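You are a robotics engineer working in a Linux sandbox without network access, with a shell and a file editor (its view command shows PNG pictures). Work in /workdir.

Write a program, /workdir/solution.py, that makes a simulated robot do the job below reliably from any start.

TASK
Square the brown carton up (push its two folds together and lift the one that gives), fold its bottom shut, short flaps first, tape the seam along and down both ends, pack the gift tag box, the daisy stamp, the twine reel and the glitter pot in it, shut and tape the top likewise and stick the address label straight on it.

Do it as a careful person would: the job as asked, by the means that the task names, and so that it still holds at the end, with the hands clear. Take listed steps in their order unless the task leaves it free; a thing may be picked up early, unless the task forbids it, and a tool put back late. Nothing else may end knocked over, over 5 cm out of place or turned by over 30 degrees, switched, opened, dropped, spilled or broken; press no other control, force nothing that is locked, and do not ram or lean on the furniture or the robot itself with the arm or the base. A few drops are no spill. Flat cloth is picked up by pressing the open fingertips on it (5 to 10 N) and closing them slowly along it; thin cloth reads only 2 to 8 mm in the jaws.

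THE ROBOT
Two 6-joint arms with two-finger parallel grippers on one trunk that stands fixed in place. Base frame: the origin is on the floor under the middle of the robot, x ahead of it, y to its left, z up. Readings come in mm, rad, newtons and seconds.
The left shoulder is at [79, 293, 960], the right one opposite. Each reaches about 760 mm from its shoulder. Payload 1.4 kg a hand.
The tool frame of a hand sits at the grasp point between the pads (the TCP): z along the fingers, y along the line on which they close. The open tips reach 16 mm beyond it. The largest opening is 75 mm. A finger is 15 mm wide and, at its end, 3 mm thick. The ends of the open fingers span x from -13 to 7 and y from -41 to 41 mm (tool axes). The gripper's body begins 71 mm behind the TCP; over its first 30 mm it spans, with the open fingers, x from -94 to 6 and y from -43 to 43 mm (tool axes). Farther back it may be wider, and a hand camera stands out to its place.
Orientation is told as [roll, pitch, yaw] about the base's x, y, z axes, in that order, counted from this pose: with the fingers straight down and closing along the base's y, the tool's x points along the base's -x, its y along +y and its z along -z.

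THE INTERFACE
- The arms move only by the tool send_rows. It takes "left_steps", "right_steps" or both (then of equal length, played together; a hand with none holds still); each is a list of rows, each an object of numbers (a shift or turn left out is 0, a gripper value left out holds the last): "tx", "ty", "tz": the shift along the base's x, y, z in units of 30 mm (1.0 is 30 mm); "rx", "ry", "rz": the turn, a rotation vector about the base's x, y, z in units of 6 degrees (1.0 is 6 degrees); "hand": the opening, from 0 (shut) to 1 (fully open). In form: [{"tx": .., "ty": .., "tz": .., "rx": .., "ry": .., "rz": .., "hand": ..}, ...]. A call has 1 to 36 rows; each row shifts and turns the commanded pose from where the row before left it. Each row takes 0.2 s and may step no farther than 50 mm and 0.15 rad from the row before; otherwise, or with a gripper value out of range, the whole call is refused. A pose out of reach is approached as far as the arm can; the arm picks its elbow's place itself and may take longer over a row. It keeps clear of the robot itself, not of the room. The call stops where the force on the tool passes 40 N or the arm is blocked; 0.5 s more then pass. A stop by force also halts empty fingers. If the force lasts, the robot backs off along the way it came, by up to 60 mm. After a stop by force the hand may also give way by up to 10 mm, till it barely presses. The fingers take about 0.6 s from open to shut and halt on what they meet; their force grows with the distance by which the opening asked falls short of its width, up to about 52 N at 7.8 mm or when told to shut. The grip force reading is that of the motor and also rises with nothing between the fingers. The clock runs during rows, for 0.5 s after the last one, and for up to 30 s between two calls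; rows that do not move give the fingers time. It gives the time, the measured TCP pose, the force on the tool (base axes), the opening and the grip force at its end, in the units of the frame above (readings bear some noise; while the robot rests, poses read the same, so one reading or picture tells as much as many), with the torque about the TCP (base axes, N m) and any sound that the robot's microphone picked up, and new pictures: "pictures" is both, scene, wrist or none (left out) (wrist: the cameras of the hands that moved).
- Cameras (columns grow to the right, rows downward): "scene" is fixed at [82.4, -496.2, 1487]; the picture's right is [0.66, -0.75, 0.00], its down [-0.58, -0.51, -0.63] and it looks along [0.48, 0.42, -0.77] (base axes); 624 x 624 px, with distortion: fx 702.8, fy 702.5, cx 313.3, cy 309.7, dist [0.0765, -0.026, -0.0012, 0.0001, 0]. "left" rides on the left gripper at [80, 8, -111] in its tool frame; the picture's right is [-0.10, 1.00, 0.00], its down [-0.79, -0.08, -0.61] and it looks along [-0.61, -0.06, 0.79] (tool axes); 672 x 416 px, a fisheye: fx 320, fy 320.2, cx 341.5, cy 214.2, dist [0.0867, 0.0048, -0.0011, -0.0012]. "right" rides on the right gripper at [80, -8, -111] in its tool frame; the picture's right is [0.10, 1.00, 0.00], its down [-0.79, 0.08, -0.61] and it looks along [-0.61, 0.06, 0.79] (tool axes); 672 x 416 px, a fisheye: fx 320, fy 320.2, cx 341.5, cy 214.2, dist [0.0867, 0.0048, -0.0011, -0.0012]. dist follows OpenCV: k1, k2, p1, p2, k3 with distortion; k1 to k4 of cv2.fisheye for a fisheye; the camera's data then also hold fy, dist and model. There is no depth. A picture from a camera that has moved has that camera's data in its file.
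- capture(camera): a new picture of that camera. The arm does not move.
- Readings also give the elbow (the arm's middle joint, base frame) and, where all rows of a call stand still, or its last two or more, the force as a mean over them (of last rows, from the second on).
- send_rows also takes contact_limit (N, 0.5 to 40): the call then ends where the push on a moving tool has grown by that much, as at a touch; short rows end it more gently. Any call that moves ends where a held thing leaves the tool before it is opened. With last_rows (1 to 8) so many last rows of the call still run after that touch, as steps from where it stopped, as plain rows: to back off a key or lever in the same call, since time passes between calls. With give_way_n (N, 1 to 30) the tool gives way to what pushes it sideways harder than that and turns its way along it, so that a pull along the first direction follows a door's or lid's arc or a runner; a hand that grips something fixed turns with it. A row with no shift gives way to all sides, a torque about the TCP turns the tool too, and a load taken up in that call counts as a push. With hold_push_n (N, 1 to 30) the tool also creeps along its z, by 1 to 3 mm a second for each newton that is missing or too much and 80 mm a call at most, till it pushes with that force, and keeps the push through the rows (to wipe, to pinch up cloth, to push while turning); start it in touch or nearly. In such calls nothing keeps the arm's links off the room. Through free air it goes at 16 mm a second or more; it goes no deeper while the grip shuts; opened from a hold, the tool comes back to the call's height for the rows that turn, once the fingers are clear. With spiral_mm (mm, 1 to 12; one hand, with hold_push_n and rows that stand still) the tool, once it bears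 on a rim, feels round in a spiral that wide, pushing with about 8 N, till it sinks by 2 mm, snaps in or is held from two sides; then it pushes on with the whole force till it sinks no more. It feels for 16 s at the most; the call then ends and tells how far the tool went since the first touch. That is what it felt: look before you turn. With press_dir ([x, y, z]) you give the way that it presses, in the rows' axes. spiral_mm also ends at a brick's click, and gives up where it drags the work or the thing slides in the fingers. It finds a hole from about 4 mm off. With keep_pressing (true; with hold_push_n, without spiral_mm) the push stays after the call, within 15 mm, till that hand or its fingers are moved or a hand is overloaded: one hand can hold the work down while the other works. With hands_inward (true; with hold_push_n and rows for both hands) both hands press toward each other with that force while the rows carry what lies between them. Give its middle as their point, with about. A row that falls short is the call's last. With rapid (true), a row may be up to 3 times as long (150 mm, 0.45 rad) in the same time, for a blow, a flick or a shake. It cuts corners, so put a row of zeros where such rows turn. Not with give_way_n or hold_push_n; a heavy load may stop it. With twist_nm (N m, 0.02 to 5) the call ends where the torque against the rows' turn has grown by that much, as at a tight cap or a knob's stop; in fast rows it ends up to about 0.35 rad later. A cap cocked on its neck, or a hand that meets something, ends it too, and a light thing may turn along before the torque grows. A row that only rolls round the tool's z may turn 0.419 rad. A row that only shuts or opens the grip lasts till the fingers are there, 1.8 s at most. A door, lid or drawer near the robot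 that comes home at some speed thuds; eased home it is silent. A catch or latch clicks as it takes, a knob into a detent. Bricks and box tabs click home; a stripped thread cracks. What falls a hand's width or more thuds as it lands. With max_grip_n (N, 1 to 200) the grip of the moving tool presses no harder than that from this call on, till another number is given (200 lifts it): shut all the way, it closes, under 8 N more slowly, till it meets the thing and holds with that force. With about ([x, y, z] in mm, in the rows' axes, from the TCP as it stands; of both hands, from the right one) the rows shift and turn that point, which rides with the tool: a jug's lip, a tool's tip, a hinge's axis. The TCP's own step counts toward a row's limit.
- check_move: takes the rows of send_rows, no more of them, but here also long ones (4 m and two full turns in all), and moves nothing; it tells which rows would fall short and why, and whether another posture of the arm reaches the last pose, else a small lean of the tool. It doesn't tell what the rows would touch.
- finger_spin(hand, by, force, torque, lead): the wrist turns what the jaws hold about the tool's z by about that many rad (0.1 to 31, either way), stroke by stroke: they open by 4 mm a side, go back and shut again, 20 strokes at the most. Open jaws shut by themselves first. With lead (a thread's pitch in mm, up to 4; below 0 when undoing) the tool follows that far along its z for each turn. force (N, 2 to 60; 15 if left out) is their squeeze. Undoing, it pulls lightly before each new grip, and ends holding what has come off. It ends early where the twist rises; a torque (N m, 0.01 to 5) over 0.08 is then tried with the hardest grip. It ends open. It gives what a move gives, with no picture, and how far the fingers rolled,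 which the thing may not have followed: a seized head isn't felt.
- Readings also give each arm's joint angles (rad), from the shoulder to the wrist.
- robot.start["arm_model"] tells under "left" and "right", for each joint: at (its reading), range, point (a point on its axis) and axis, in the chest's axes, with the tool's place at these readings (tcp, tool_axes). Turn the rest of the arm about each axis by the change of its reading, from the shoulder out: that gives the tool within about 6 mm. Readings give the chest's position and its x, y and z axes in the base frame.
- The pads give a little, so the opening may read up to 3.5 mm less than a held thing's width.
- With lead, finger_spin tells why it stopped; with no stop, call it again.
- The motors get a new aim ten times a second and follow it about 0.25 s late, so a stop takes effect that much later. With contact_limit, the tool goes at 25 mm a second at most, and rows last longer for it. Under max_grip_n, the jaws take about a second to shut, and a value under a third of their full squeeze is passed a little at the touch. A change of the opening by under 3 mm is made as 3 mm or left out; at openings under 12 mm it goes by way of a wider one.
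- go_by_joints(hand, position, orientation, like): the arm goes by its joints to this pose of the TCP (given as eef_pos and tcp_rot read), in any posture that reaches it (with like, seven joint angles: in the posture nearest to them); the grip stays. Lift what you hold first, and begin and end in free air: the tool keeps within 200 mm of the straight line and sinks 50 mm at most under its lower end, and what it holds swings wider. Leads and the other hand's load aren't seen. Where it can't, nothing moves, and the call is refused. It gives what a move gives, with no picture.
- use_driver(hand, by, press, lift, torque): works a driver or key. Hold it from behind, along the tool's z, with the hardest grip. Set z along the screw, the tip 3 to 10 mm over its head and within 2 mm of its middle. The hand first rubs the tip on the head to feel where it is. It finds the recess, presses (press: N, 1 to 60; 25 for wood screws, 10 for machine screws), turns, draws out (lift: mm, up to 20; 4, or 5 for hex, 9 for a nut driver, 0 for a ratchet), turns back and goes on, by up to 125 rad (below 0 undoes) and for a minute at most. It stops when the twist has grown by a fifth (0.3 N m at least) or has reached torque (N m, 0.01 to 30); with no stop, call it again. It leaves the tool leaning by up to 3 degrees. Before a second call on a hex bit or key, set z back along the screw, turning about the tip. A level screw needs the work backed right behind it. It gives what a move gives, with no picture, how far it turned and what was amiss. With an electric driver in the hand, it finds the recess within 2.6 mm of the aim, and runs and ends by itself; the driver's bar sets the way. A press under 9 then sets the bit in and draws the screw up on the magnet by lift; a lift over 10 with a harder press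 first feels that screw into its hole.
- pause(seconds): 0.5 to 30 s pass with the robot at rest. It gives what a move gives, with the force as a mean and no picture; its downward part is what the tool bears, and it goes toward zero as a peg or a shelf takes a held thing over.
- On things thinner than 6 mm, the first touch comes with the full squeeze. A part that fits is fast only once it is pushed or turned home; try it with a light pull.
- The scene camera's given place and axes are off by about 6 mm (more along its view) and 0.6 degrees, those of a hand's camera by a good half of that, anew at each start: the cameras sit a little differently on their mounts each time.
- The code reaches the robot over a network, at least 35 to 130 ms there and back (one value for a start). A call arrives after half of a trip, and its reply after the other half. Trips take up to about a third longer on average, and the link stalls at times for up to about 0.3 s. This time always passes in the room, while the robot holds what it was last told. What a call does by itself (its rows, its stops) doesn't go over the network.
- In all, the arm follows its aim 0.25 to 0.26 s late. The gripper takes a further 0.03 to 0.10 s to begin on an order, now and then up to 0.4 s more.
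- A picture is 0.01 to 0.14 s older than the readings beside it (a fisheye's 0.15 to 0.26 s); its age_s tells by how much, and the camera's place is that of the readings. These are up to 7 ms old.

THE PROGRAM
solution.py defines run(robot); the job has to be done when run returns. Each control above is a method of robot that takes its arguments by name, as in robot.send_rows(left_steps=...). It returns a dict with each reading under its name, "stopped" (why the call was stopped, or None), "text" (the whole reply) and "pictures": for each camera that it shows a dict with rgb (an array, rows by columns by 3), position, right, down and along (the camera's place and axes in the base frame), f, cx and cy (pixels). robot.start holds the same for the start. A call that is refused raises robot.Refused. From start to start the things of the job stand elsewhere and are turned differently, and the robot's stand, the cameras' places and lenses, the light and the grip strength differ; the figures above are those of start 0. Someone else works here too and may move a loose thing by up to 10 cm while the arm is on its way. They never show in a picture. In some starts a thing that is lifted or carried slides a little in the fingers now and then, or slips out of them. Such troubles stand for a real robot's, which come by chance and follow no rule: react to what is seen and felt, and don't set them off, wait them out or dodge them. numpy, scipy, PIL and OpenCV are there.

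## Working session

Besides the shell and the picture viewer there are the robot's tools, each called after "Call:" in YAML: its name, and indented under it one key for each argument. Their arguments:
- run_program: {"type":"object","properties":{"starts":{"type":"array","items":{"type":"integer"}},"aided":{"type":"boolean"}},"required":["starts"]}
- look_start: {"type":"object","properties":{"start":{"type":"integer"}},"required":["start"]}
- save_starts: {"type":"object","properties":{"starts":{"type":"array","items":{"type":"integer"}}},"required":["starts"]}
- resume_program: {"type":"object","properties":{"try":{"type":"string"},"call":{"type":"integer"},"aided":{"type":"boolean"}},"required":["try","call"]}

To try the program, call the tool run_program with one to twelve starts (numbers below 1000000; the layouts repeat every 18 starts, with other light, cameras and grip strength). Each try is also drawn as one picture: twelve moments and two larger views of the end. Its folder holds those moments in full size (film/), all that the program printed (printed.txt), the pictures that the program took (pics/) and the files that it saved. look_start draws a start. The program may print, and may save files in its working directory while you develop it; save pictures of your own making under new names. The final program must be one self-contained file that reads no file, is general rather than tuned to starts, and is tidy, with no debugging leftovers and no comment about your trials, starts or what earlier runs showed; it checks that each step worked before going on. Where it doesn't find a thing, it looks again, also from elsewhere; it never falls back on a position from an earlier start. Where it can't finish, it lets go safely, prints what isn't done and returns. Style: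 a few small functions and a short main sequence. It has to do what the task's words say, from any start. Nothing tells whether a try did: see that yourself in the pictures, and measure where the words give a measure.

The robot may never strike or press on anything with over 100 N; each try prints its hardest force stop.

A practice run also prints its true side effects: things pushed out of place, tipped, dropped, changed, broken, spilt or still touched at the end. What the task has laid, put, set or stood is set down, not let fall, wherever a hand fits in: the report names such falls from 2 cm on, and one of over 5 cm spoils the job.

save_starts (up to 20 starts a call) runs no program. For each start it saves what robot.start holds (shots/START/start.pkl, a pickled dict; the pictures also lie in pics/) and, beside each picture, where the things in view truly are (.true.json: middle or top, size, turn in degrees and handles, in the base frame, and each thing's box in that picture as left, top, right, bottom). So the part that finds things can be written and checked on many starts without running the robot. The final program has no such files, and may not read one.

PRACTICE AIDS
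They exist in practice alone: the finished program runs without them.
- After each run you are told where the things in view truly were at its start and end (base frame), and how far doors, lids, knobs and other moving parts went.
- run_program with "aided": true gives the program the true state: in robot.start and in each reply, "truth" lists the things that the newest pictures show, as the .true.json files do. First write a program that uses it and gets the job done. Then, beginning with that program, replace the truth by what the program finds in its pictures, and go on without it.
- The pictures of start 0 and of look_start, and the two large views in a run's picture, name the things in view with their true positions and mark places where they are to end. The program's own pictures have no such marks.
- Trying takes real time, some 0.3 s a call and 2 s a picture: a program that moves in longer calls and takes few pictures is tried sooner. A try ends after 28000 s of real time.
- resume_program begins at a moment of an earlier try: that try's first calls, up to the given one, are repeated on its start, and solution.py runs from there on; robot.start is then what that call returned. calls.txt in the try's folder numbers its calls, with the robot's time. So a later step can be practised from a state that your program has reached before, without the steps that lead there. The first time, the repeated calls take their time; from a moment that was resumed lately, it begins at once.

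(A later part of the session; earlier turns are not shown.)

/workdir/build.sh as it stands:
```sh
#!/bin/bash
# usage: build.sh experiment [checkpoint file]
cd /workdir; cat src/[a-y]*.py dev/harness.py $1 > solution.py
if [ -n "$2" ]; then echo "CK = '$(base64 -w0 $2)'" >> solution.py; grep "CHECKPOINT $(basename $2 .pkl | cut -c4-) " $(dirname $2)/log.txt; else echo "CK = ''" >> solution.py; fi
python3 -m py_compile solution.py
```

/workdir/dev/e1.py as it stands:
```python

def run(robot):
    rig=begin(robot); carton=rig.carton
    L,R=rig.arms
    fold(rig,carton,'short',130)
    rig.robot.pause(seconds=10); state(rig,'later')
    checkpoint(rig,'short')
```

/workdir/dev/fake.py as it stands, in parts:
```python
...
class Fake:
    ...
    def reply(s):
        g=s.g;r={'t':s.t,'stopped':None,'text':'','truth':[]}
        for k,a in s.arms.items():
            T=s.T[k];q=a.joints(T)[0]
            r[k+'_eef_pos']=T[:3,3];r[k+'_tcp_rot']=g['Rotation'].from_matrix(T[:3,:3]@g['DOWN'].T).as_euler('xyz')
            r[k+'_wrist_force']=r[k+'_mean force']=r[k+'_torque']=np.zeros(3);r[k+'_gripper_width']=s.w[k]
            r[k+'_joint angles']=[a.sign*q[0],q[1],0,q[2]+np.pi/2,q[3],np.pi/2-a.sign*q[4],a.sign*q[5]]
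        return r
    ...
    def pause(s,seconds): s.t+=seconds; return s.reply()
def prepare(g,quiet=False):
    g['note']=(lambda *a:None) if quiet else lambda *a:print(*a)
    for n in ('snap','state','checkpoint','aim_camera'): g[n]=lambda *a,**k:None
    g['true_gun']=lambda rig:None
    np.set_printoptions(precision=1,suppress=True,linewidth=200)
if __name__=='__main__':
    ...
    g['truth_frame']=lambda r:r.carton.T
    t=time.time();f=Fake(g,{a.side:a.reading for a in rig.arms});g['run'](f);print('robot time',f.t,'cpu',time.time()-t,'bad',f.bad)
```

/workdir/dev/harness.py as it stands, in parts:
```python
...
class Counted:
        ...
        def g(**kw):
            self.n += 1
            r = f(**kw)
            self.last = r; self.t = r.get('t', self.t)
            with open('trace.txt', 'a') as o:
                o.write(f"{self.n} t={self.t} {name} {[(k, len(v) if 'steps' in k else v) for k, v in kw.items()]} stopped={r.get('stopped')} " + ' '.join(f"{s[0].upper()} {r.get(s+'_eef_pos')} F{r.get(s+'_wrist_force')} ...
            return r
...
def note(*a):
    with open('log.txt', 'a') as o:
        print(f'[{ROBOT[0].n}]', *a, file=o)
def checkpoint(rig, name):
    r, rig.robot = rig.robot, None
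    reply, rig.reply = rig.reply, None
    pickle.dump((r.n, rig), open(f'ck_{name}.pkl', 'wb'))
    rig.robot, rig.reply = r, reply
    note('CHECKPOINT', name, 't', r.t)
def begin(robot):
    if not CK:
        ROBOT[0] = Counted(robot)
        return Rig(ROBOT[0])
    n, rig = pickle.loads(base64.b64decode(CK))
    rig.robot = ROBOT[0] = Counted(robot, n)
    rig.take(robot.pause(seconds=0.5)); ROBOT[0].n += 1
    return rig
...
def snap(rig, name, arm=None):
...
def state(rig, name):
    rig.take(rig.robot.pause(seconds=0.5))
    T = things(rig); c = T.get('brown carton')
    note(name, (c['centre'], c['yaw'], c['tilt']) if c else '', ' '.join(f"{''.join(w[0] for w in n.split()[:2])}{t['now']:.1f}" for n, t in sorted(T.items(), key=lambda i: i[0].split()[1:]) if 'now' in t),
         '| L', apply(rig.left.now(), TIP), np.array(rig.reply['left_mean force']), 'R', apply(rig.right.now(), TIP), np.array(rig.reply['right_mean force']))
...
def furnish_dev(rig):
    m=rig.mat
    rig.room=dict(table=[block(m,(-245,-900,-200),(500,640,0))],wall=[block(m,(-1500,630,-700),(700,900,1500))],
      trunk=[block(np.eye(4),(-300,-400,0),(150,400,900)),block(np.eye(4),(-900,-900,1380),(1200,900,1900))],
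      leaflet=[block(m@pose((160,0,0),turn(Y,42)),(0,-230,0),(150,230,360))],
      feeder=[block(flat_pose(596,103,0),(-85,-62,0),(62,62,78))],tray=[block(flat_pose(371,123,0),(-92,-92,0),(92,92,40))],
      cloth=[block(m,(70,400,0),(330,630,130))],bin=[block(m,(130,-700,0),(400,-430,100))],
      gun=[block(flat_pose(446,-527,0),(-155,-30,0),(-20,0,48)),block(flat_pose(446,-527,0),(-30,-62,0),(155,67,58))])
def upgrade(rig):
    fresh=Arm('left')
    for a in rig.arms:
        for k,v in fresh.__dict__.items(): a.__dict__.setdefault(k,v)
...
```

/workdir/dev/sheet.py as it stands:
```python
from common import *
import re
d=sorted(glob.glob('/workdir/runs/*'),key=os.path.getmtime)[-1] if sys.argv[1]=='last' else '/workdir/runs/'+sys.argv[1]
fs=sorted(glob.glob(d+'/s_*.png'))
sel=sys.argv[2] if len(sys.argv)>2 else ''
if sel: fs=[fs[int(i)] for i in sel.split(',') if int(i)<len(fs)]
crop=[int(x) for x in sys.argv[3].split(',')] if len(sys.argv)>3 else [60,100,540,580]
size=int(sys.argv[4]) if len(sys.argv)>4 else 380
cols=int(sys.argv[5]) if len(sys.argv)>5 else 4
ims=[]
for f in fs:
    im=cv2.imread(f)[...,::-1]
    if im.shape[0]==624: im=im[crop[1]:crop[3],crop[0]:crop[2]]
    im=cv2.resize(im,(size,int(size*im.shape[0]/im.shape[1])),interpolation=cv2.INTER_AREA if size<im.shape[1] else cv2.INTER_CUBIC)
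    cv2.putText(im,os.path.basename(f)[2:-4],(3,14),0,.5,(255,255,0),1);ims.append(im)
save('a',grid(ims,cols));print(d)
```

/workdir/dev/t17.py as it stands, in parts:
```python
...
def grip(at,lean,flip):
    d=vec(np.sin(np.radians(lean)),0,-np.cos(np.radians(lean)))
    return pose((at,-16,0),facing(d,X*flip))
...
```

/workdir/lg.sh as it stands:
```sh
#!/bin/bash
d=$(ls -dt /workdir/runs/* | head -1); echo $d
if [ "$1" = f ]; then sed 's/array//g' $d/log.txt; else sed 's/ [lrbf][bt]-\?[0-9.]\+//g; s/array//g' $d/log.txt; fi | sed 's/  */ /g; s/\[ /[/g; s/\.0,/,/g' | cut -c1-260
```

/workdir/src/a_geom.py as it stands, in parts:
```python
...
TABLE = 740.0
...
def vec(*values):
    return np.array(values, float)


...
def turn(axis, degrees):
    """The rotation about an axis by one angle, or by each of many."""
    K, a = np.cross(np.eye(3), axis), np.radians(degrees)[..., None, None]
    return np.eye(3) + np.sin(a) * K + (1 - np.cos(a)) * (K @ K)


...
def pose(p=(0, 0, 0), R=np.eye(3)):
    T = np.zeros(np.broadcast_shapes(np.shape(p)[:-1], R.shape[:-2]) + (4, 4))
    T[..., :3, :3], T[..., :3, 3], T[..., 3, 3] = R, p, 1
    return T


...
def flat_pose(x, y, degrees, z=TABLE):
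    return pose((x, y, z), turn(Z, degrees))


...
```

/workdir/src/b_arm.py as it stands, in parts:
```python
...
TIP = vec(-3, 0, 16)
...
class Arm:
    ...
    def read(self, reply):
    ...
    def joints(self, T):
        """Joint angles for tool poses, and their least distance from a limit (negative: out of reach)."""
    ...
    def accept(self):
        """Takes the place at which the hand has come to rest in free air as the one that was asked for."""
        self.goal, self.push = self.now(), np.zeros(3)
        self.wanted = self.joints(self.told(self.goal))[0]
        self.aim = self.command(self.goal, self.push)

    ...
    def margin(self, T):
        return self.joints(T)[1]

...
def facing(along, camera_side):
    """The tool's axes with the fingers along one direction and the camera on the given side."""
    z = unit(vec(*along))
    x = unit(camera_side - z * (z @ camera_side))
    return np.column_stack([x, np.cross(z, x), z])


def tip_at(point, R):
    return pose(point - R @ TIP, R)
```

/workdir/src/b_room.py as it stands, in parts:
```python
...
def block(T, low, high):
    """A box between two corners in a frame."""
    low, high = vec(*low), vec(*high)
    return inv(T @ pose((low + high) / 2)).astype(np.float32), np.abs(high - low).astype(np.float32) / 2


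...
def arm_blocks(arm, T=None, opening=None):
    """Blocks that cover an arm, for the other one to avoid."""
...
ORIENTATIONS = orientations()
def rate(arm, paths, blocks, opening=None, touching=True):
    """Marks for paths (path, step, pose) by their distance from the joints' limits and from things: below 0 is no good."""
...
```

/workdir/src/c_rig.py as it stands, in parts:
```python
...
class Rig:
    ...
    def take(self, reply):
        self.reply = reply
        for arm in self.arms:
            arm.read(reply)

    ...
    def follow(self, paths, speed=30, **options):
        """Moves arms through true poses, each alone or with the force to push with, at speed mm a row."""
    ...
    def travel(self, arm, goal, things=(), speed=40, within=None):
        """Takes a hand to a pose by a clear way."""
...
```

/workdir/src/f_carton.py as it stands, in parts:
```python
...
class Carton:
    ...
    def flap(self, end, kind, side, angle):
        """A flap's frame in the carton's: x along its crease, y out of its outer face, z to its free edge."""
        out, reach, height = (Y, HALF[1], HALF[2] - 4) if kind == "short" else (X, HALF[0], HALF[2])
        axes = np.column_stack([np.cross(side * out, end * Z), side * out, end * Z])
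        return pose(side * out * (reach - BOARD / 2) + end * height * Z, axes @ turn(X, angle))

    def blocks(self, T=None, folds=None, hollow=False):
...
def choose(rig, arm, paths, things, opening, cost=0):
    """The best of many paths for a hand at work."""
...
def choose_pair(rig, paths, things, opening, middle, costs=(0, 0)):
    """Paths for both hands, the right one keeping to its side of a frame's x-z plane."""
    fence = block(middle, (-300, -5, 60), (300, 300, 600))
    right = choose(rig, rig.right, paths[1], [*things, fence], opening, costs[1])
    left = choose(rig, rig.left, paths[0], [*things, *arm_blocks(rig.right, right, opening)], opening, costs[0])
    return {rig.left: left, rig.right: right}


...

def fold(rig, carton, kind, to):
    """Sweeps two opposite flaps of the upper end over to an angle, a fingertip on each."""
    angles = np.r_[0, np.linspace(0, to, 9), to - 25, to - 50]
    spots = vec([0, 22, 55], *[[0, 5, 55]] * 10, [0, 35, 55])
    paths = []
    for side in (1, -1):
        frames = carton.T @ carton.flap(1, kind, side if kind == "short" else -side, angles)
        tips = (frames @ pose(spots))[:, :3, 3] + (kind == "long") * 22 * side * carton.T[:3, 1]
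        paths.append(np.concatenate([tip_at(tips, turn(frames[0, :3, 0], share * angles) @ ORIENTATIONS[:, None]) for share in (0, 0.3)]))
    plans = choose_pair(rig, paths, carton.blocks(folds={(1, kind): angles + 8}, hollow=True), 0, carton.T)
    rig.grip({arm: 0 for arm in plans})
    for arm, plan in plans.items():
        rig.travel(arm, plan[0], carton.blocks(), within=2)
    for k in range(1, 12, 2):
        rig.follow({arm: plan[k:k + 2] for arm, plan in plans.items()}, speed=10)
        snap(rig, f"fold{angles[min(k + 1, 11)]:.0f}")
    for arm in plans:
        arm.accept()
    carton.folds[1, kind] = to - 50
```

```bash
cd /workdir; python3 - <<'E'
s=open('dev/fake.py').read()
s=s.replace("    np.set_printoptions(precision=1","""    rate=g['rate']
    def why(arm,paths,blocks,opening=None,touching=True):
        marks=rate(arm,paths,blocks,opening,touching)
        if marks.max()<=0 and not quiet:
            q,m=arm.joints(paths);ok=np.nonzero(m.min(1)>0.07)[0]
            print('   reachable',len(ok),'of',len(paths))
            if not len(ok):
                i=m.min(1).argmax();print('   best margin',m[i]*100,np.degrees(q[i,m[i].argmin()]))
            for i in ok[np.argsort(-marks[ok])[:3]]:
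                gaps=np.array([g['room_left'](arm,q[i],[b],opening,touching) for b in blocks]);b,k=np.unravel_index(gaps.argmin(),gaps.shape)
                c,r=g['balls'](arm,q[i],opening);ball=(g['distances'](c,[blocks[b]])-r)[k];ball[[0,1,2,3,16,17,18,19]]+=12*touching
                print('   along',paths[i,k,:3,2]*100,'cam',paths[i,k,:3,0]*100,'gaps',gaps.min(0),'block',b,blocks[b][1]*2,'ball',ball.argmin(),c[k,ball.argmin()])
        return marks
    g['rate']=why
    np.set_printoptions(precision=1""")
s=s.replace("g['run'](f);print(","\n    try: g['run'](f)\n    except g['Trouble'] as e: print('TROUBLE',e)\n    print(")
open('dev/fake.py','w').write(s)
E
cd dev; python3 fake.py
```

```text
   reachable 1307 of 8592
   along [ 25.   43.3 -86.6] cam [-80.8 -40.  -43.3] gaps [24.7  9.3 16.3 21.4 22.  15.3  9.5  6.6 -0.2 -1.8  1.9 15. ] block 13 [207.   4.  76.] ball 32 [ 506.1 -257.2  989.3]
   along [ 26.7  18.6 -94.6] cam [-89.2  42.  -16.9] gaps [35.5 18.7 20.6 21.6 22.  17.2  9.3  4.6 -1.4 -5.4  1.4 24.3] block 14 [207.   4.  76.] ball 46 [ 376.5 -230.6 1007.6]
   along [ 25.   43.3 -86.6] cam [-64.2 -59.5 -48.3] gaps [21.6  6.9 13.9 20.7 11.6  1.9 -3.9 -5.5 -2.7  0.8 -4.8  1.6] block 23 [600. 305. 540.] ball 34 [ 454.4 -188.1 1033.8]
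choose right 0 of 8592 mark -0.0 along [ 72.5 -24.9 -64.3] cam [28.2 95.8 -5.3]
TROUBLE the right hand cannot get at its work
robot time 0.5 cpu 0.9330494403839111 bad 0
```

```bash
cd /workdir; python3 - <<'E'
s=open('src/f_carton.py').read()
s=s.replace("spots = vec([0, 22, 55], *[[0, 5, 55]] * 10, [0, 35, 55])","spots = vec([0, 22, 55], *[[0, 5, np.interp(angle, (60, 130), (55, 34))] for angle in angles[1:-1]], [0, 35, 45])")
open('src/f_carton.py','w').write(s)
E
./build.sh dev/e1.py runs/027_start16/ck_stood.pkl; cd dev; python3 fake.py
```

```text
[183] CHECKPOINT stood t 0
choose right 6 of 8592 mark 1.9 along [ 24.6  59.4 -76.6] cam [-96.6   8.3 -24.6]
choose left 14 of 8592 mark 2.5 along [ 41.9 -64.1 -64.3] cam [-74.7 -64.6  15.7]
robot time 27.800000000000004 cpu 1.931366205215454 bad 0
```

Call:
resume_program:
  try: "runs/027_start16"
  call: 183
  aided: true

```text
start 16: the program ran to its end; ended at 305 s after 23 calls; force stops 0; side effects: carton back bottom is still touched; carton left bottom is still touched; carton front bottom is still touched; picture: runs/028_start16/film.png
truly, at the start (base frame, mm): brown carton middle [425.0, -140.0, 742.0], turned -90.0 degrees; gift tag box middle [422.0, 160.0, 758.0], turned -90.0 degrees; brown carton inside top [380.0, -140.0, 818.0], turned -90.0 degrees; daisy stamp middle [338.0, 83.0, 756.0], turned -90.0 degrees; twine reel middle [338.0, 167.0, 761.0], turned -90.0 degrees; glitter pot middle [422.0, 75.0, 761.0], turned -90.0 degrees; address label middle [579.0, 105.0, 815.0], turned -90.0 degrees; brown carton left bottom flap middle [340.0, -110.0, 748.0], turned to 0.0 degrees (shut 90.0, open 0.0); brown carton front bottom flap middle [336.0, -140.0, 742.0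], turned to 0.0 degrees (shut 90.0, open 0.0); picking tray middle [380.0, 125.0, 746.0], turned -90.0 degrees; brown carton left wall middle [425.0, -110.0, 748.0], turned to 2.0 degrees (shut 90.0, open 0.0); brown carton back bottom flap middle [336.0, -290.0, 751.0], turned to 0.0 degrees (shut 90.0, open 0.0); brown carton left top flap middle [510.0, -110.0, 748.0], turned to 0.0 degrees (shut 90.0, open 0.0); brown carton back wall middle [425.0, -290.0, 751.0], turned to 178.0 degrees (shut 90.0, open 0.0); brown carton front top flap middle [514.0, -140.0, 742.0], turned to 0.0 degrees (shut 90.0, open 0.0); brown carton right bottom flap middle [340.0, -320.0, 744.0], turned to -0.0 degrees (shut 90.0, open 0.0)
truly, at the end (base frame, mm): brown carton middle [385.0, -182.0, 867.0], turned -26.0 degrees; gift tag box middle [422.0, 160.0, 758.0], turned -90.0 degrees; brown carton inside top [418.0, -114.0, 914.0], turned -26.0 degrees; daisy stamp middle [338.0, 83.0, 756.0], turned -90.0 degrees; twine reel middle [338.0, 167.0, 761.0], turned -90.0 degrees; glitter pot middle [422.0, 75.0, 761.0], turned -90.0 degrees; address label middle [579.0, 105.0, 815.0], turned -90.0 degrees; brown carton left bottom flap middle [363.0, -116.0, 954.0], turned to 1.1 degrees (shut 90.0, open 0.0); brown carton front bottom flap middle [385.0, -184.0, 956.0], turned to 0.6 degrees (shut 90.0, open 0.0); brown carton right bottom flap middle [552.0, -211.0, 952.0], turned to 0.0 degrees (shut 90.0, open 0.0); brown carton back bottom flap middle [530.0, -144.0, 958.0], turned to 2.5 degrees (shut 90.0, open 0.0); brown carton left wall middle [363.0, -113.0, 870.0], turned to 40.9 degrees (shut 90.0, open 0.0); brown carton back wall middle [531.0, -139.0, 870.0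], turned to 139.1 degrees (shut 90.0, open 0.0); brown carton right wall middle [553.0, -208.0, 867.0], turned to 40.9 degrees (shut 90.0, open 0.0); brown carton left top flap middle [364.0, -110.0, 785.0], turned to 0.8 degrees (shut 90.0, open 0.0); brown carton front top flap middle [385.0, -179.0, 779.0], turned to 0.1 degrees (shut 90.0, open 0.0)
truly, parts that move: brown carton left bottom flap turns from 90 (shut) to 0 (open) degrees: 0 at the start, 0 to 3.6 on the way, 1.1 at the end; brown carton front bottom flap turns from 90 (shut) to 0 (open) degrees: 0 at the start, -2 to 0.6 on the way, 0.6 at the end; brown carton left wall turns from 90 (shut) to 0 (open) degrees: 2 at the start, 2 to 80.1 on the way, 40.9 at the end; brown carton back bottom flap turns from 90 (shut) to 0 (open) degrees: 0 at the start, 0 to 4.8 on the way, 2.5 at the end; brown carton left top flap turns from 90 (shut) to 0 (open) degrees: 0 at the start, 0 to 0.9 on the way, 0.8 at the end; brown carton back wall turns from 90 (shut) to 0 (open) degrees: 178 at the start, 99.9 to 178 on the way, 139.1 at the end; brown carton front top flap turns from 90 (shut) to 0 (open) degrees: 0 at the start, 0 to 1.3 on the way, 0.1 at the end; brown carton right bottom flap turns from 90 (shut) to 0 (open) degrees: -0 at the start, -0.6 to 1.3 on the way, 0 at the end
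```

```bash
cd /workdir; ./lg.sh f; cd dev; python3 sheet.py last "" 100,40,540,480 400 3
```

```text
/workdir/runs/028_start16
[184] choose right 6 of 8592 mark 1.9 along [24.6 59.4 -76.6] cam [-96.6 8.3 -24.6]
[184] choose left 14 of 8592 mark 2.5 along [41.9 -64.1 -64.3] cam [-74.7 -64.6 15.7]
[194] fold16 ([360, -166, 866.0], -67, 90) rb1 lb4 bb5 fb0 lt1 rt-0 rw67 lw67 bw113 | L [432.4 -61.3 964.5] [-3.9 4.8 -1.4] R [461.3 -265.2 970.5] [7.7 -5.2 3.6]
[196] fold49 ([357, -138, 866.0], -53, 90) rb-0 lb2 bb3 fb-0 rt-0 lt1 rw38 lw38 bw142 | L [435.4 -88.1 958.3] [-6.5 8.4 -0.7] R [461.2 -239.7 957.7] [3.1 -3.3 1.5]
[198] fold81 ([375, -141, 866.0], -43, 90) rb1 lb2 bb0 fb-1 rt-0 lt1 rw27 bw153 lw27 | L [439.9 -103.2 943.2] [1.7 -0.2 1.8] R [457.8 -227.9 933. ] [3.7 -1.2 2.8]
[200] fold114 ([377, -149, 866.0], -36, 90) lb4 rb0 fb-2 bb1 lt1 rt-0 lw28 rw28 bw152 | L [437.2 -94.1 911.4] [-0.4 2.7 0.8] R [460.1 -235.9 913.6] [1.5 -1.8 3.8]
[202] fold105 ([377, -150, 866.0], -35, 90) lb3 rb0 fb-2 bb2 lt1 ft-0 lw28 rw28 bw152 | L [435.9 -94.4 908.3] [7.1 -6.4 2.6] R [457.4 -232.7 916.1] [-7.3 -1.8 -2.8]
[204] fold80 ([385, -181, 867.0], -26, 88) lb1 fb1 rb0 bb2 lt1 ft0 lw41 bw139 rw41 | L [432. -90.3 947.8] [7.4 -7.7 1.6] R [454.9 -232.1 959. ] [-2.9 0.7 -0.1]
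[206] later ([385, -182, 867.0], -26, 88) lb1.1 fb0.6 rb0.0 bb2.5 lt0.8 ft0.1 lw40.9 bw139.1 rw40.9 | L [431.9 -90.5 948.4] [3.6 -3.2 0.8] R [455.1 -233. 959.5] [-2.3 0.1 -1.6]
[206] CHECKPOINT short t 304.5
/workdir/runs/028_start16
```

View /workdir/v/a.png

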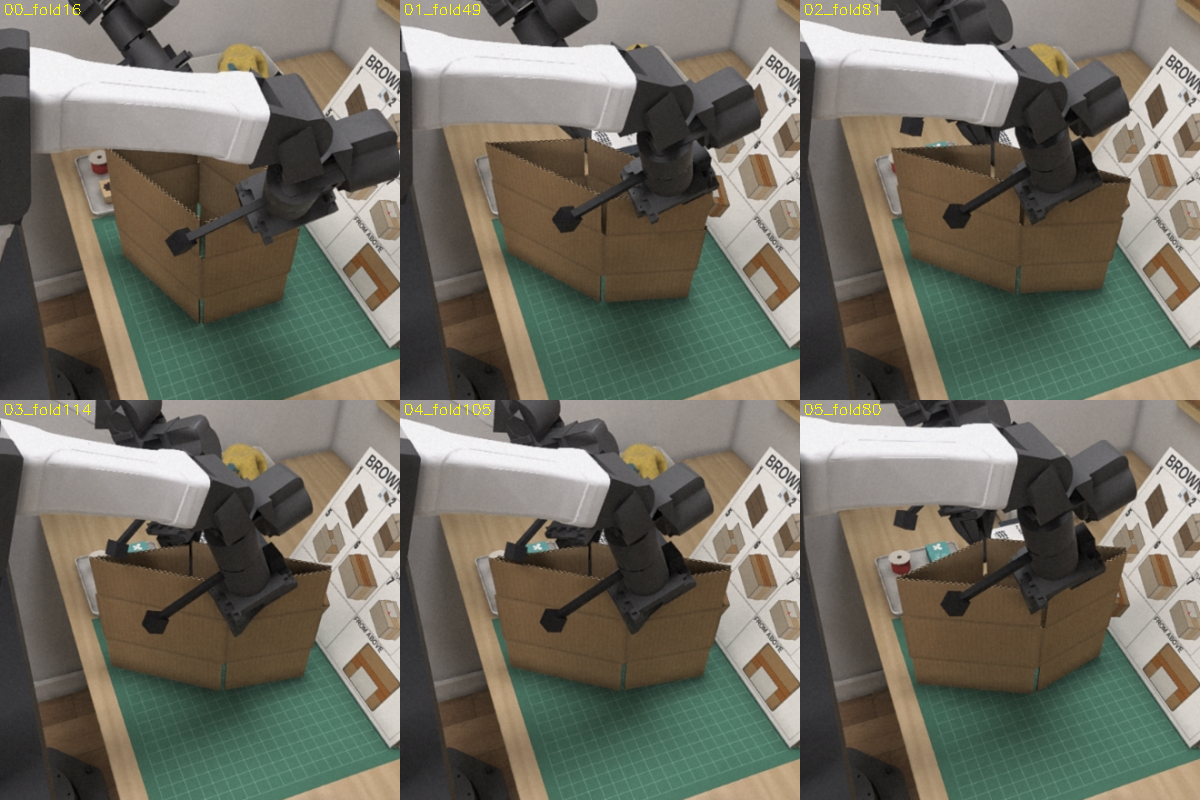

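```bash
cd /workdir; python3 - <<'E'
s=open('src/f_carton.py').read()
a=s.index('def fold(')
s=s[:a]+'''def fold(rig, carton, kind, to, opening=0.65):
    """Sweeps two opposite flaps of the upper end over to an angle, with two fingertips on each."""
    angles = np.r_[0, np.linspace(0, to, 9), to - 25, to - 50]
    spots = vec([0, 22, 55], *[[0, 3, np.interp(angle, (60, 130), (55, 34))] for angle in angles[1:-1]], [0, 35, 45])
    paths = []
    for side in (1, -1):
        frames = carton.T @ carton.flap(1, kind, side if kind == "short" else -side, angles)
        tips = (frames @ pose(spots))[:, :3, 3] + side * carton.skew * np.interp(angles, (0, 30), (1, 0))[:, None] * (np.arange(12) < 5)[:, None] * carton.T[:3, 0]
        paths.append(np.array([tip_at(tips, frames[0, :3, :3] @ turn(X, 180 - lean + share * angles) @ turn(Z, roll))
                               for lean in range(10, 91, 5) for share in (-0.1, 0, 0.1, 0.2, 0.3, 0.4) for roll in (90, -90)]))
    plans = choose_pair(rig, paths, carton.blocks(folds={(1, kind): angles + 8}, hollow=True), opening, carton.T)
    rig.grip({arm: opening for arm in plans})
    for arm, plan in plans.items():
        rig.travel(arm, plan[0], carton.blocks(), within=2)
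    for k in range(1, 12):
        rig.follow({arm: plan[k:k + 1] for arm, plan in plans.items()}, speed=10)
        if k % 3 == 0:
            snap(rig, f"fold{angles[k]:.0f}")
        else:
            state(rig, f"fold{angles[k]:.0f}")
    for arm in plans:
        arm.accept()
    carton.folds[1, kind] = to - 50
'''
open('src/f_carton.py','w').write(s)
E
cat > dev/e1.py <<'E'

def run(robot):
    rig=begin(robot); carton=rig.carton
    L,R=rig.arms
    carton.T=flat_pose(443.6,-161.5,3.1,TABLE+127); carton.skew=-18
    fold(rig,carton,'short',130)
    rig.robot.pause(seconds=10); state(rig,'later')
    checkpoint(rig,'short')
E
./build.sh dev/e1.py runs/027_start16/ck_stood.pkl; cd dev; python3 fake.py
```

```text
[183] CHECKPOINT stood t 0
   reachable 0 of 204
   best margin [ 2.   2.9  6.7 11.7 16.5 22.5 28.6 33.4 36.6 37.9 35.1 15.1] [  2.8  32.2 -29.   86.9  10.  -90.4]
choose right 0 of 204 mark -3.0 along [ -0.9  17.3 -98.5] cam [  5.3 -98.3 -17.4]
TROUBLE the right hand cannot get at its work
robot time 0.5 cpu 0.03790855407714844 bad 0
```

```bash
cd /workdir; python3 - <<'E'
s=open('src/f_carton.py').read()
a=s.index('def fold(')
s=s[:a]+'''def fold(rig, carton, kind, to):
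    """Sweeps two opposite flaps of the upper end over to an angle, with fingertips on each."""
    angles = np.r_[0, np.linspace(0, to, 9), to - 25, to - 50]
    spots = vec([0, 22, 55], *[[0, 3, np.interp(angle, (60, 130), (55, 34))] for angle in angles[1:-1]], [0, 35, 45])
    plans, things = {}, carton.blocks(folds={(1, kind): angles + 8}, hollow=True)
    for arm, side, opening in ((rig.right, -1, 0), (rig.left, 1, 0.65)):
        frames = carton.T @ carton.flap(1, kind, side if kind == "short" else -side, angles)
        tips = (frames @ pose(spots))[:, :3, 3] + side * carton.skew * np.interp(angles, (0, 30), (1, 0))[:, None] * (np.arange(12) < 5)[:, None] * carton.T[:3, 0]
        starts = np.array([frames[0, :3, :3] @ turn(X, 180 - lean) @ turn(Z, roll) for lean in range(10, 91, 5) for roll in (90, -90)])
        starts = starts if opening else ORIENTATIONS
        paths = np.concatenate([tip_at(tips, turn(frames[0, :3, 0], share * angles) @ starts[:, None]) for share in (0, 0.15, 0.3)])
        others = arm_blocks(rig.right, plans[rig.right], 0) if plans else [block(carton.T, (-300, -5, 60), (300, 300, 600))]
        plans[arm] = choose(rig, arm, paths, things + others, opening)
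        arm.opening = opening
    rig.grip({arm: arm.opening for arm in plans})
'''+s[s.index('    for arm, plan in plans.items():\n        rig.travel(arm, plan[0], carton.blocks(), within=2)\n    for k in range(1, 12)'):]
open('src/f_carton.py','w').write(s)
E
./build.sh dev/e1.py runs/027_start16/ck_stood.pkl; cd dev; python3 fake.py
```

```text
[183] CHECKPOINT stood t 0
choose right 2 of 12888 mark 0.5 along [ 31.6  80.6 -50. ] cam [-85.7   1.8 -51.4]
choose left 1 of 102 mark 0.7 along [  4.9 -90.5 -42.3] cam [ -2.3  42.2 -90.6]
robot time 33.89999999999999 cpu 1.7301945686340332 bad 0
```

Call:
resume_program:
  try: "runs/027_start16"
  call: 183
  aided: true

```text
start 16: the program ran to its end; ended at 318 s after 31 calls; force stops 0; side effects: carton right bottom is still touched; picture: runs/029_start16/film.png
truly, at the start (base frame, mm): brown carton middle [425.0, -140.0, 742.0], turned -90.0 degrees; gift tag box middle [422.0, 160.0, 758.0], turned -90.0 degrees; brown carton inside top [380.0, -140.0, 818.0], turned -90.0 degrees; daisy stamp middle [338.0, 83.0, 756.0], turned -90.0 degrees; twine reel middle [338.0, 167.0, 761.0], turned -90.0 degrees; glitter pot middle [422.0, 75.0, 761.0], turned -90.0 degrees; address label middle [579.0, 105.0, 815.0], turned -90.0 degrees; brown carton left bottom flap middle [340.0, -110.0, 748.0], turned to 0.0 degrees (shut 90.0, open 0.0); brown carton front bottom flap middle [336.0, -140.0, 742.0], turned to 0.0 degrees (shut 90.0, open 0.0); picking tray middle [380.0, 125.0, 746.0], turned -90.0 degrees; brown carton left wall middle [425.0, -110.0, 748.0], turned to 2.0 degrees (shut 90.0, open 0.0); brown carton back bottom flap middle [336.0, -290.0, 751.0], turned to 0.0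 degrees (shut 90.0, open 0.0); brown carton left top flap middle [510.0, -110.0, 748.0], turned to 0.0 degrees (shut 90.0, open 0.0); brown carton back wall middle [425.0, -290.0, 751.0], turned to 178.0 degrees (shut 90.0, open 0.0); brown carton front top flap middle [514.0, -140.0, 742.0], turned to 0.0 degrees (shut 90.0, open 0.0); brown carton right bottom flap middle [340.0, -320.0, 744.0], turned to -0.0 degrees (shut 90.0, open 0.0)
truly, at the end (base frame, mm): brown carton middle [340.0, -196.0, 866.0], turned -22.0 degrees; gift tag box middle [422.0, 160.0, 758.0], turned -90.0 degrees; brown carton inside top [369.0, -125.0, 911.0], turned -22.0 degrees; daisy stamp middle [338.0, 83.0, 756.0], turned -90.0 degrees; twine reel middle [338.0, 167.0, 761.0], turned -90.0 degrees; glitter pot middle [422.0, 75.0, 761.0], turned -90.0 degrees; address label middle [579.0, 105.0, 815.0], turned -90.0 degrees; brown carton back bottom flap middle [469.0, -119.0, 955.0], turned to 5.0 degrees (shut 90.0, open 0.0); brown carton right bottom flap middle [504.0, -198.0, 951.0], turned to -0.8 degrees (shut 90.0, open 0.0); brown carton back wall middle [470.0, -116.0, 866.0], turned to 127.4 degrees (shut 90.0, open 0.0); brown carton front bottom flap middle [340.0, -197.0, 955.0], turned to -0.9 degrees (shut 90.0, open 0.0); brown carton right wall middle [504.0, -197.0, 866.0], turned to 52.6 degrees (shut 90.0, open 0.0); brown carton left bottom flap middle [307.0, -116.0, 951.0], turned to 1.2 degrees (shut 90.0, open 0.0); brown carton left wall middle [307.0, -115.0, 866.0], turned to 52.6 degrees (shut 90.0, open 0.0); brown carton back top flap middle [471.0, -116.0, 778.0], turned to -0.3 degrees (shut 90.0, open 0.0); brown carton right top flap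 middle [503.0, -198.0, 782.0], turned to -0.0 degrees (shut 90.0, open 0.0)
truly, parts that move: brown carton left bottom flap turns from 90 (shut) to 0 (open) degrees: 0 at the start, 0 to 3.4 on the way, 1.2 at the end; brown carton front bottom flap turns from 90 (shut) to 0 (open) degrees: 0 at the start, -1 to 0.2 on the way, -0.9 at the end; brown carton left wall turns from 90 (shut) to 0 (open) degrees: 2 at the start, 2 to 80.1 on the way, 52.6 at the end; brown carton back bottom flap turns from 90 (shut) to 0 (open) degrees: 0 at the start, 0 to 5 on the way, 5 at the end; brown carton left top flap turns from 90 (shut) to 0 (open) degrees: 0 at the start, 0 to 0.9 on the way, 0.9 at the end; brown carton back wall turns from 90 (shut) to 0 (open) degrees: 178 at the start, 99.9 to 178 on the way, 127.4 at the end; brown carton front top flap turns from 90 (shut) to 0 (open) degrees: 0 at the start, 0 to 1.3 on the way, 0.1 at the end; brown carton right bottom flap turns from 90 (shut) to 0 (open) degrees: -0 at the start, -2 to 0.9 on the way, -0.8 at the end
```

```bash
cd /workdir; ./lg.sh f; cd dev; python3 sheet.py last "" 100,40,540,480 400 3
```

```text
/workdir/runs/029_start16
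[184] choose right 2 of 12888 mark 0.5 along [31.6 80.6 -50. ] cam [-85.7 1.8 -51.4]
[184] choose left 1 of 102 mark 0.7 along [4.9 -90.5 -42.3] cam [-2.3 42.2 -90.6]
[192] fold0 ([376, -165, 866.0], -77, 90) lb0.4 rb-0.6 fb0.2 bb4.8 rt-0.0 lt0.9 lw80.0 rw80.0 bw100.0 | L [417.5 -53.1 968.3] [-3.5 2.4 -0.7] R [467.2 -271. 966.7] [3.5 -2.9 0.4]
[194] fold16 ([360, -171, 866.0], -65, 90) rb0.9 lb3.4 bb4.6 fb0.2 rt-0.0 lt0.9 rw69.3 lw69.3 bw110.7 | L [430.3 -63.8 965.9] [-4. 3.7 -0.9] R [461.3 -263.6 965.6] [3.9 -4.4 0.3]
[196] fold32 ([338, -162, 866.0], -52, 90) rb-1 lb2 bb4 fb0 rt-0 lt1 rw51 lw51 bw129 | L [437.7 -78.5 959.8] [-7. 5.3 -1.9] R [452.5 -247.5 961.4] [1.3 -2.3 -0.6]
[198] fold49 ([347, -153, 866.0], -45, 90) rb-0.9 bb3.7 lb1.7 fb0.0 rt-0.0 lt0.9 rw39.9 bw140.2 lw39.9 | L [437.4 -89.1 949.6] [-5. 4.6 -1.2] R [452.2 -234.7 952.5] [3.8 -3.2 0.7]
[200] fold65 ([354, -154, 866.0], -40, 90) rb-1.1 bb3.4 lb1.7 fb0.0 rt-0.0 bt0.1 rw33.6 bw146.4 lw33.6 | L [437.7 -97.6 937.6] [-5.3 5.2 -1.6] R [450.2 -227. 938.1] [3.8 -2.7 0.8]
[202] fold81 ([353, -158, 866.0], -36, 90) rb-1 bb3 lb3 fb-1 rt-0 lt1 rw32 bw148 lw32 | L [439.8 -101.7 929.1] [-4.7 5.5 -1.8] R [450.3 -225.4 926. ] [4.7 -1.7 1.2]
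[204] fold98 ([350, -167, 866.0], -32, 90) rb-1.7 bb4.0 lb1.3 fb-1.0 rt-0.0 lt0.9 rw32.6 bw147.4 lw32.6 | L [439. -99. 918.3] [-2.3 3.3 0.6] R [451.6 -228.5 915.4] [1.7 -2.2 2.5]
[206] fold114 ([350, -170, 866.0], -31, 90) rb-1.8 bb4.2 lb1.3 fb-1.0 rt-0.0 lt0.9 rw32.1 bw147.9 lw32.1 | L [439.9 -92.3 912.2] [-5.6 6. -0.3] R [452.9 -235.5 905.6] [1.1 -2.1 3.2]
[208] fold130 ([350, -169, 866.0], -31, 90) rb-2 bb4 lb1 fb-1 rt-0 lt1 rw32 bw148 lw32 | L [441.3 -86.3 912.5] [-4.1 4.6 2.2] R [453.4 -244.3 899.8] [1.4 -1.9 3.4]
[210] fold105 ([350, -169, 866.0], -29, 90) rb-2.0 bb4.3 lb1.3 fb-1.0 rt-0.0 lt0.9 rw30.1 bw149.9 lw30.1 | L [440.1 -95.4 910.3] [5.7 -3.7 2.7] R [448.4 -232.4 905.5] [-0.7 0.1 -2. ]
[212] fold80 ([340, -196, 866.0], -22, 90) bb5.0 rb-0.8 fb-1.0 lb1.2 rt-0.0 ft0.1 bw127.9 rw52.1 lw52.1 | L [440.2 -92.6 950.2] [5.3 -4.1 1.3] R [447.4 -231.4 954.4] [-0.9 0.9 -2.1]
[214] later ([340, -196, 866.0], -22, 90) bb5.0 rb-0.8 fb-0.9 lb1.2 rt-0.0 ft0.1 bw127.4 rw52.6 lw52.6 | L [439.8 -92.4 950.1] [4.9 -3.4 1.3] R [448.6 -232.3 955.6] [-0.4 0.6 -1.6]
[214] CHECKPOINT short t 317.5
/workdir/runs/029_start16
```

View /workdir/v/a.png

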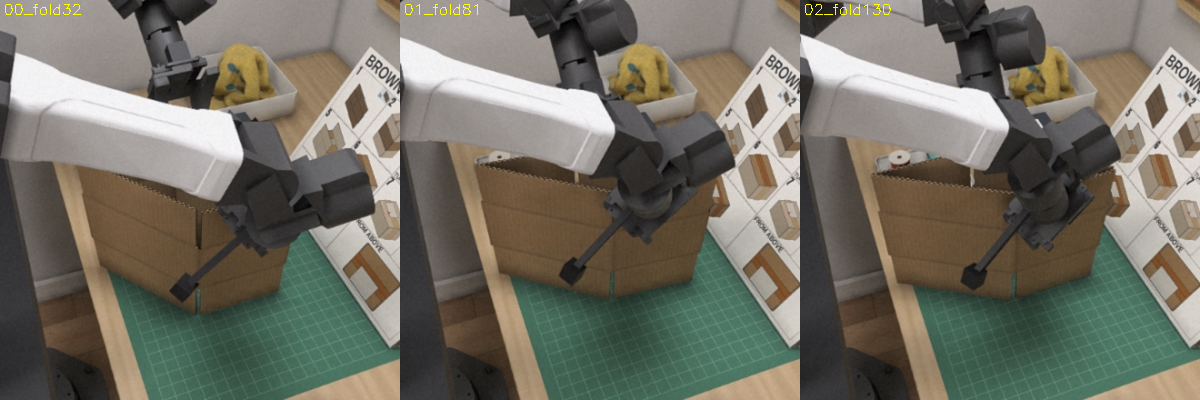

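```bash
cd /workdir; cat > dev/e1.py <<'E'

def run(robot):
    rig=begin(robot); upgrade(rig); furnish_dev(rig)
    L,R=rig.arms
    L.accept();R.accept()
    flat=[block(flat_pose(416,-142,0),(-130,-260,0),(130,110,12))]
    def drag(T,N,d):
        out=[]
        for s in (1,-1,1):
            rig.follow({R:[(pose(s*25*d)@T,-N*Z)]},speed=8); rig.take(rig.robot.pause(seconds=0.6)); out.append(np.array(rig.reply['right_mean force']))
        rig.follow({R:[(T,-N*Z)]})
        return (out[1]-out[2])@d/2,(out[1][2]+out[2][2])/2
    for name,op,Rm,e,p,d in (('tip',0,facing((0.1,0,-1),-X),TIP,(416,-250),Y),
                       ('open45',0.65,facing((1,0,-1),-X),vec(7,0,16),(416,-250),Y),
                       ('open60 flap',0.65,facing((1.7,0,-1),-X-Z)@np.eye(3),vec(7,0,16),(500,-250),Y),
                       ('side',0,facing((0.2,1,-1),-X),vec(-3,-3,16),(416,-250),X),
                       ('sideflap',0,facing((0.2,1,-1),-X),vec(-3,-3,16),(500,-250),X)):
        if name=='open60 flap': Rm=facing((0.9,0,-1),-X)
        rig.grip({R:op})
        T=pose(vec(*p,748)-Rm@e,Rm)
        rig.travel(R,pose((0,0,25))@T,flat)
        free=drag(pose((0,0,25))@T,0,d)
        rig.follow({R:[T,(T,-10*Z)]},speed=8)
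        note(name,free,drag(T,10,d),drag(T,5,d),things(rig)['brown carton']['centre'])
        rig.follow({R:[T,pose((0,0,25))@T]},speed=8); R.accept()
E
./build.sh dev/e1.py runs/012_start16/ck_cal.pkl
```

```text
[56] CHECKPOINT cal t 74.8
```

Call:
resume_program:
  try: "runs/012_start16"
  call: 56
  aided: true

```text
start 16: the program ran to its end; ended at 271 s after 126 calls; force stops 0; side effects: none; picture: runs/030_start16/film.png
truly, at the start (base frame, mm): brown carton middle [425.0, -140.0, 742.0], turned -90.0 degrees; gift tag box middle [422.0, 160.0, 758.0], turned -90.0 degrees; brown carton inside top [380.0, -140.0, 818.0], turned -90.0 degrees; daisy stamp middle [338.0, 83.0, 756.0], turned -90.0 degrees; twine reel middle [338.0, 167.0, 761.0], turned -90.0 degrees; glitter pot middle [422.0, 75.0, 761.0], turned -90.0 degrees; address label middle [579.0, 105.0, 815.0], turned -90.0 degrees; brown carton left bottom flap middle [340.0, -110.0, 748.0], turned to 0.0 degrees (shut 90.0, open 0.0); brown carton front bottom flap middle [336.0, -140.0, 742.0], turned to 0.0 degrees (shut 90.0, open 0.0); picking tray middle [380.0, 125.0, 746.0], turned -90.0 degrees; brown carton left wall middle [425.0, -110.0, 748.0], turned to 2.0 degrees (shut 90.0, open 0.0); brown carton back bottom flap middle [336.0, -290.0, 751.0], turned to 0.0 degrees (shut 90.0, open 0.0); brown carton left top flap middle [510.0, -110.0, 748.0], turned to 0.0 degrees (shut 90.0, open 0.0); brown carton back wall middle [425.0, -290.0, 751.0], turned to 178.0 degrees (shut 90.0, open 0.0); brown carton front top flap middle [514.0, -140.0, 742.0], turned to 0.0 degrees (shut 90.0, open 0.0); brown carton right bottom flap middle [340.0,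 -320.0, 744.0], turned to -0.0 degrees (shut 90.0, open 0.0)
truly, at the end (base frame, mm): brown carton middle [467.0, -119.0, 742.0], turned -97.0 degrees; gift tag box middle [422.0, 160.0, 758.0], turned -90.0 degrees; brown carton inside top [423.0, -114.0, 818.0], turned -97.0 degrees; daisy stamp middle [338.0, 83.0, 756.0], turned -90.0 degrees; twine reel middle [338.0, 167.0, 761.0], turned -90.0 degrees; glitter pot middle [422.0, 75.0, 761.0], turned -90.0 degrees; address label middle [579.0, 105.0, 815.0], turned -90.0 degrees; brown carton back top flap middle [538.0, -278.0, 751.0], turned to 0.2 degrees (shut 90.0, open 0.0); brown carton back wall middle [449.0, -268.0, 751.0], turned to 178.0 degrees (shut 90.0, open 0.0); brown carton right top flap middle [530.0, -308.0, 744.0], turned to 0.2 degrees (shut 90.0, open 0.0); brown carton right wall middle [446.0, -298.0, 744.0], turned to 2.0 degrees (shut 90.0, open 0.0); brown carton front top flap middle [556.0, -129.0, 742.0], turned to 0.2 degrees (shut 90.0, open 0.0); brown carton back bottom flap middle [361.0, -257.0, 751.0], turned to 0.0 degrees (shut 90.0, open 0.0); brown carton right bottom flap middle [362.0, -287.0, 744.0], turned to 0.1 degrees (shut 90.0, open 0.0); brown carton left top flap middle [555.0, -99.0, 748.0], turned to 0.0 degrees (shut 90.0, open 0.0); brown carton left wall middle [471.0, -89.0, 748.0], turned to 2.0 degrees (shut 90.0, open 0.0)
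truly, parts that move: brown carton left bottom flap turns from 90 (shut) to 0 (open) degrees: 0 at the start, 0 to 0 on the way, 0 at the end; brown carton front bottom flap turns from 90 (shut) to 0 (open) degrees: 0 at the start, 0 to 0.1 on the way, 0 at the end; brown carton left wall turns from 90 (shut) to 0 (open) degrees: 2 at the start, 2 to 2 on the way, 2 at the end; brown carton back bottom flap turns from 90 (shut) to 0 (open) degrees: 0 at the start, 0 to 0 on the way, 0 at the end; brown carton left top flap turns from 90 (shut) to 0 (open) degrees: 0 at the start, 0 to 0 on the way, 0 at the end; brown carton back wall turns from 90 (shut) to 0 (open) degrees: 178 at the start, 178 to 178 on the way, 178 at the end; brown carton front top flap turns from 90 (shut) to 0 (open) degrees: 0 at the start, 0 to 0.2 on the way, 0.2 at the end; brown carton right bottom flap turns from 90 (shut) to 0 (open) degrees: -0 at the start, -0 to 0.1 on the way, 0.1 at the end
```

```bash
cd /workdir; ./lg.sh f | sed 's/np.float64//g; s/\(\.[0-9]\)[0-9]*/\1/g'
```

```text
/workdir/runs/030_start16
[81] tip ((1.1), (-0.0)) ((4.9), (13.0)) ((4.4), (7.5)) [425, -139, 742.0]
[106] open45 ((1.4), (-0.3)) ((0.9), (9.8)) ((1.2), (5.4)) [426, -139, 742.0]
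[131] open60 flap ((1.1), (-0.2)) ((5.3), (14.4)) ((3.4), (5.4)) [441, -128, 745.0]
[156] side ((3.4), (-0.5)) ((6.5), (11.7)) ((5.9), (6.0)) [449, -125, 745.0]
[181] sideflap ((5.4), (-0.2)) ((7.1), (11.4)) ((7.2), (5.7)) [468, -119, 745.0]
```

```bash
cd /workdir; grep send_rows runs/030_start16/trace.txt | awk '{ $2=""; $3="";$4="";$5=""; print }' | sed 's/stopped=None//; s/  */ /g' | awk '$1>=65 && $1<=131' | cut -c1-110
```

```text
66 R [422.4, -249.7, 785.6] F[3.3, 1.8, -2.7] w0.0
67 R [421.2, -250.5, 768.0] F[-3.3, 0.1, 15.1] w0.0
68 R [421.3, -246.4, 768.3] F[-3.8, -4.1, 14.2] w0.0
70 R [421.7, -253.1, 768.2] F[0.7, 5.2, 10.9] w0.0
72 R [421.4, -246.4, 768.4] F[-3.7, -4.8, 14.1] w0.0
74 R [421.7, -250.1, 768.7] F[5.1, 2.0, 12.8] w0.0
75 R [421.8, -245.4, 768.9] F[2.0, -3.7, 8.6] w0.0
77 R [422.4, -254.2, 768.5] F[1.7, 4.4, 7.1] w0.0
79 R [422.0, -245.8, 768.4] F[-3.9, -4.3, 8.1] w0.0
81 R [422.7, -249.4, 768.8] F[5.0, 2.7, 6.9] w0.0
82 R [420.8, -250.2, 785.8] F[0.5, 0.0, -3.4] w0.0
83 R [422.3, -250.1, 788.0] F[1.1, 0.0, -0.9] w48.5
84 R [423.3, -251.9, 780.2] F[5.4, -0.2, -3.0] w48.5
85 R [421.8, -229.0, 780.8] F[-1.5, -2.7, 0.7] w48.5
87 R [420.9, -275.8, 779.2] F[3.3, 0.7, -1.8] w48.5
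89 R [421.7, -228.7, 780.4] F[-2.8, -1.8, 0.6] w48.5
91 R [421.3, -251.9, 779.2] F[2.9, 1.5, -2.9] w48.5
92 R [422.0, -252.6, 756.7] F[-0.8, 0.7, 12.1] w48.5
93 R [424.4, -229.7, 756.9] F[-0.6, -1.5, 10.6] w48.5
95 R [422.5, -273.7, 756.3] F[1.2, 1.0, 8.4] w48.5
97 R [425.5, -229.3, 756.7] F[-2.3, -1.6, 10.4] w48.5
99 R [422.8, -252.3, 757.1] F[2.7, 1.6, 8.2] w48.5
100 R [426.3, -229.0, 758.0] F[-1.3, -1.0, 7.2] w48.5
102 R [423.7, -275.1, 757.8] F[1.1, 0.4, 4.0] w48.5
104 R [424.9, -230.3, 758.1] F[-0.5, -1.7, 9.2] w48.5
106 R [424.1, -253.2, 758.3] F[2.7, 1.2, 3.0] w48.5
107 R [422.3, -253.1, 779.9] F[0.0, 1.1, -3.9] w48.5
108 R [422.4, -253.0, 779.9] F[0.5, -0.7, -2.5] w48.5
109 R [505.9, -252.7, 781.0] F[-6.2, -0.5, 0.8] w48.5
110 R [508.3, -227.9, 781.8] F[-2.3, -1.4, 1.2] w48.5
112 R [506.3, -275.8, 778.4] F[4.2, 1.5, -1.9] w48.5
114 R [507.0, -228.5, 780.3] F[-3.3, -1.2, 1.8] w48.5
116 R [506.5, -252.2, 778.4] F[4.6, 0.6, -2.5] w48.5
117 R [505.6, -252.7, 757.8] F[-4.9, -0.6, 15.8] w48.8
118 R [504.8, -247.8, 758.7] F[-6.7, -6.8, 16.3] w48.1
120 R [505.4, -255.2, 758.5] F[-0.9, 6.0, 12.3] w48.1
122 R [504.7, -247.5, 759.0] F[-7.7, -4.9, 15.6] w48.1
124 R [506.3, -251.4, 758.4] F[0.1, 1.4, 11.5] w48.5
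125 R [508.3, -237.1, 759.1] F[-3.9, -2.6, 9.0] w48.5
127 R [510.7, -262.7, 758.8] F[0.3, 3.5, 3.7] w48.5
129 R [512.2, -240.2, 758.8] F[-3.6, -4.1, 7.2] w48.5
131 R [512.5, -245.3, 758.9] F[0.6, 1.8, 4.2] w48.5
```

```bash
cd /workdir; cat > dev/e1.py <<'E'

def run(robot):
    rig=begin(robot); upgrade(rig); furnish_dev(rig)
    L,R=rig.arms
    L.accept();R.accept()
    flat=[block(flat_pose(416,-142,0),(-130,-260,0),(130,110,12))]
    rig.grip({L:0}); RL=facing((0.35,-0.6,-0.75),-X)
    rig.travel(L,tip_at(vec(400,-50,775),RL),flat,within=2)
    rig.follow({L:[tip_at(vec(400,-50,750),RL),(tip_at(vec(400,-50,745),RL),-20*Z)]},speed=8)
    def drag(T,N,d):
        out=[];at=[]
        for s in (1,-1,1):
            rig.follow({R:[(pose(s*30*d)@T,-N*Z)]},speed=8); out.append(R.force); at.append(R.reading[:3,3]@d)
        rig.follow({R:[(T,-N*Z)]})
        return vec((out[1]-out[2])@d/2,(out[1][2]+out[2][2])/2,at[2]-at[1])
    base=facing((0,0,-1),-X)
    for name,op,Rm,e,y in (('-x25 open',0.65,turn(Y,25)@base,vec(-11,0,16),-280),('-x10 open',0.65,turn(Y,10)@base,vec(-11,0,16),-280),('-x25 shut',0,turn(Y,25)@base,vec(-11,0,16),-280),
                       ('+x25 open',0.65,turn(Y,-25)@base,vec(7,0,16),-280),('+x38 open',0.65,turn(Y,-38)@base,vec(7,0,16),-280),
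                       ('side25',0,turn(X,25)@base,vec(0,-3,16),-280),('side55',0,turn(X,55)@base,vec(0,-3,16),-280),
                       ('side25-x15',0,turn(X,25)@turn(Y,15)@base,vec(-11,-3,16),-280),('side25+x25',0,turn(X,25)@turn(Y,-25)@base,vec(7,-3,16),-280),
                       ('inner25',1,turn(X,-25)@base,vec(0,0,16),-280)):
        rig.grip({R:op})
        d=Y if 'side' not in name and 'inner' not in name else X
        T=pose(vec(380,y,746)-Rm@e+(Z*16 if name=='inner25' else 0),Rm)
        try: rig.travel(R,pose((0,0,25))@T,flat)
        except Trouble as x: note(name,x); continue
        free=drag(pose((0,0,25))@T,0,d)
        rig.follow({R:[T,(T,-5*Z)]},speed=8)
        note(name,R.margin(T).round(2),free,drag(T,5,d),things(rig)['brown carton']['centre'])
        rig.follow({R:[T,pose((0,0,25))@T]},speed=8); R.accept()
E
./build.sh dev/e1.py runs/012_start16/ck_cal.pkl
```

```text
[56] CHECKPOINT cal t 74.8
```

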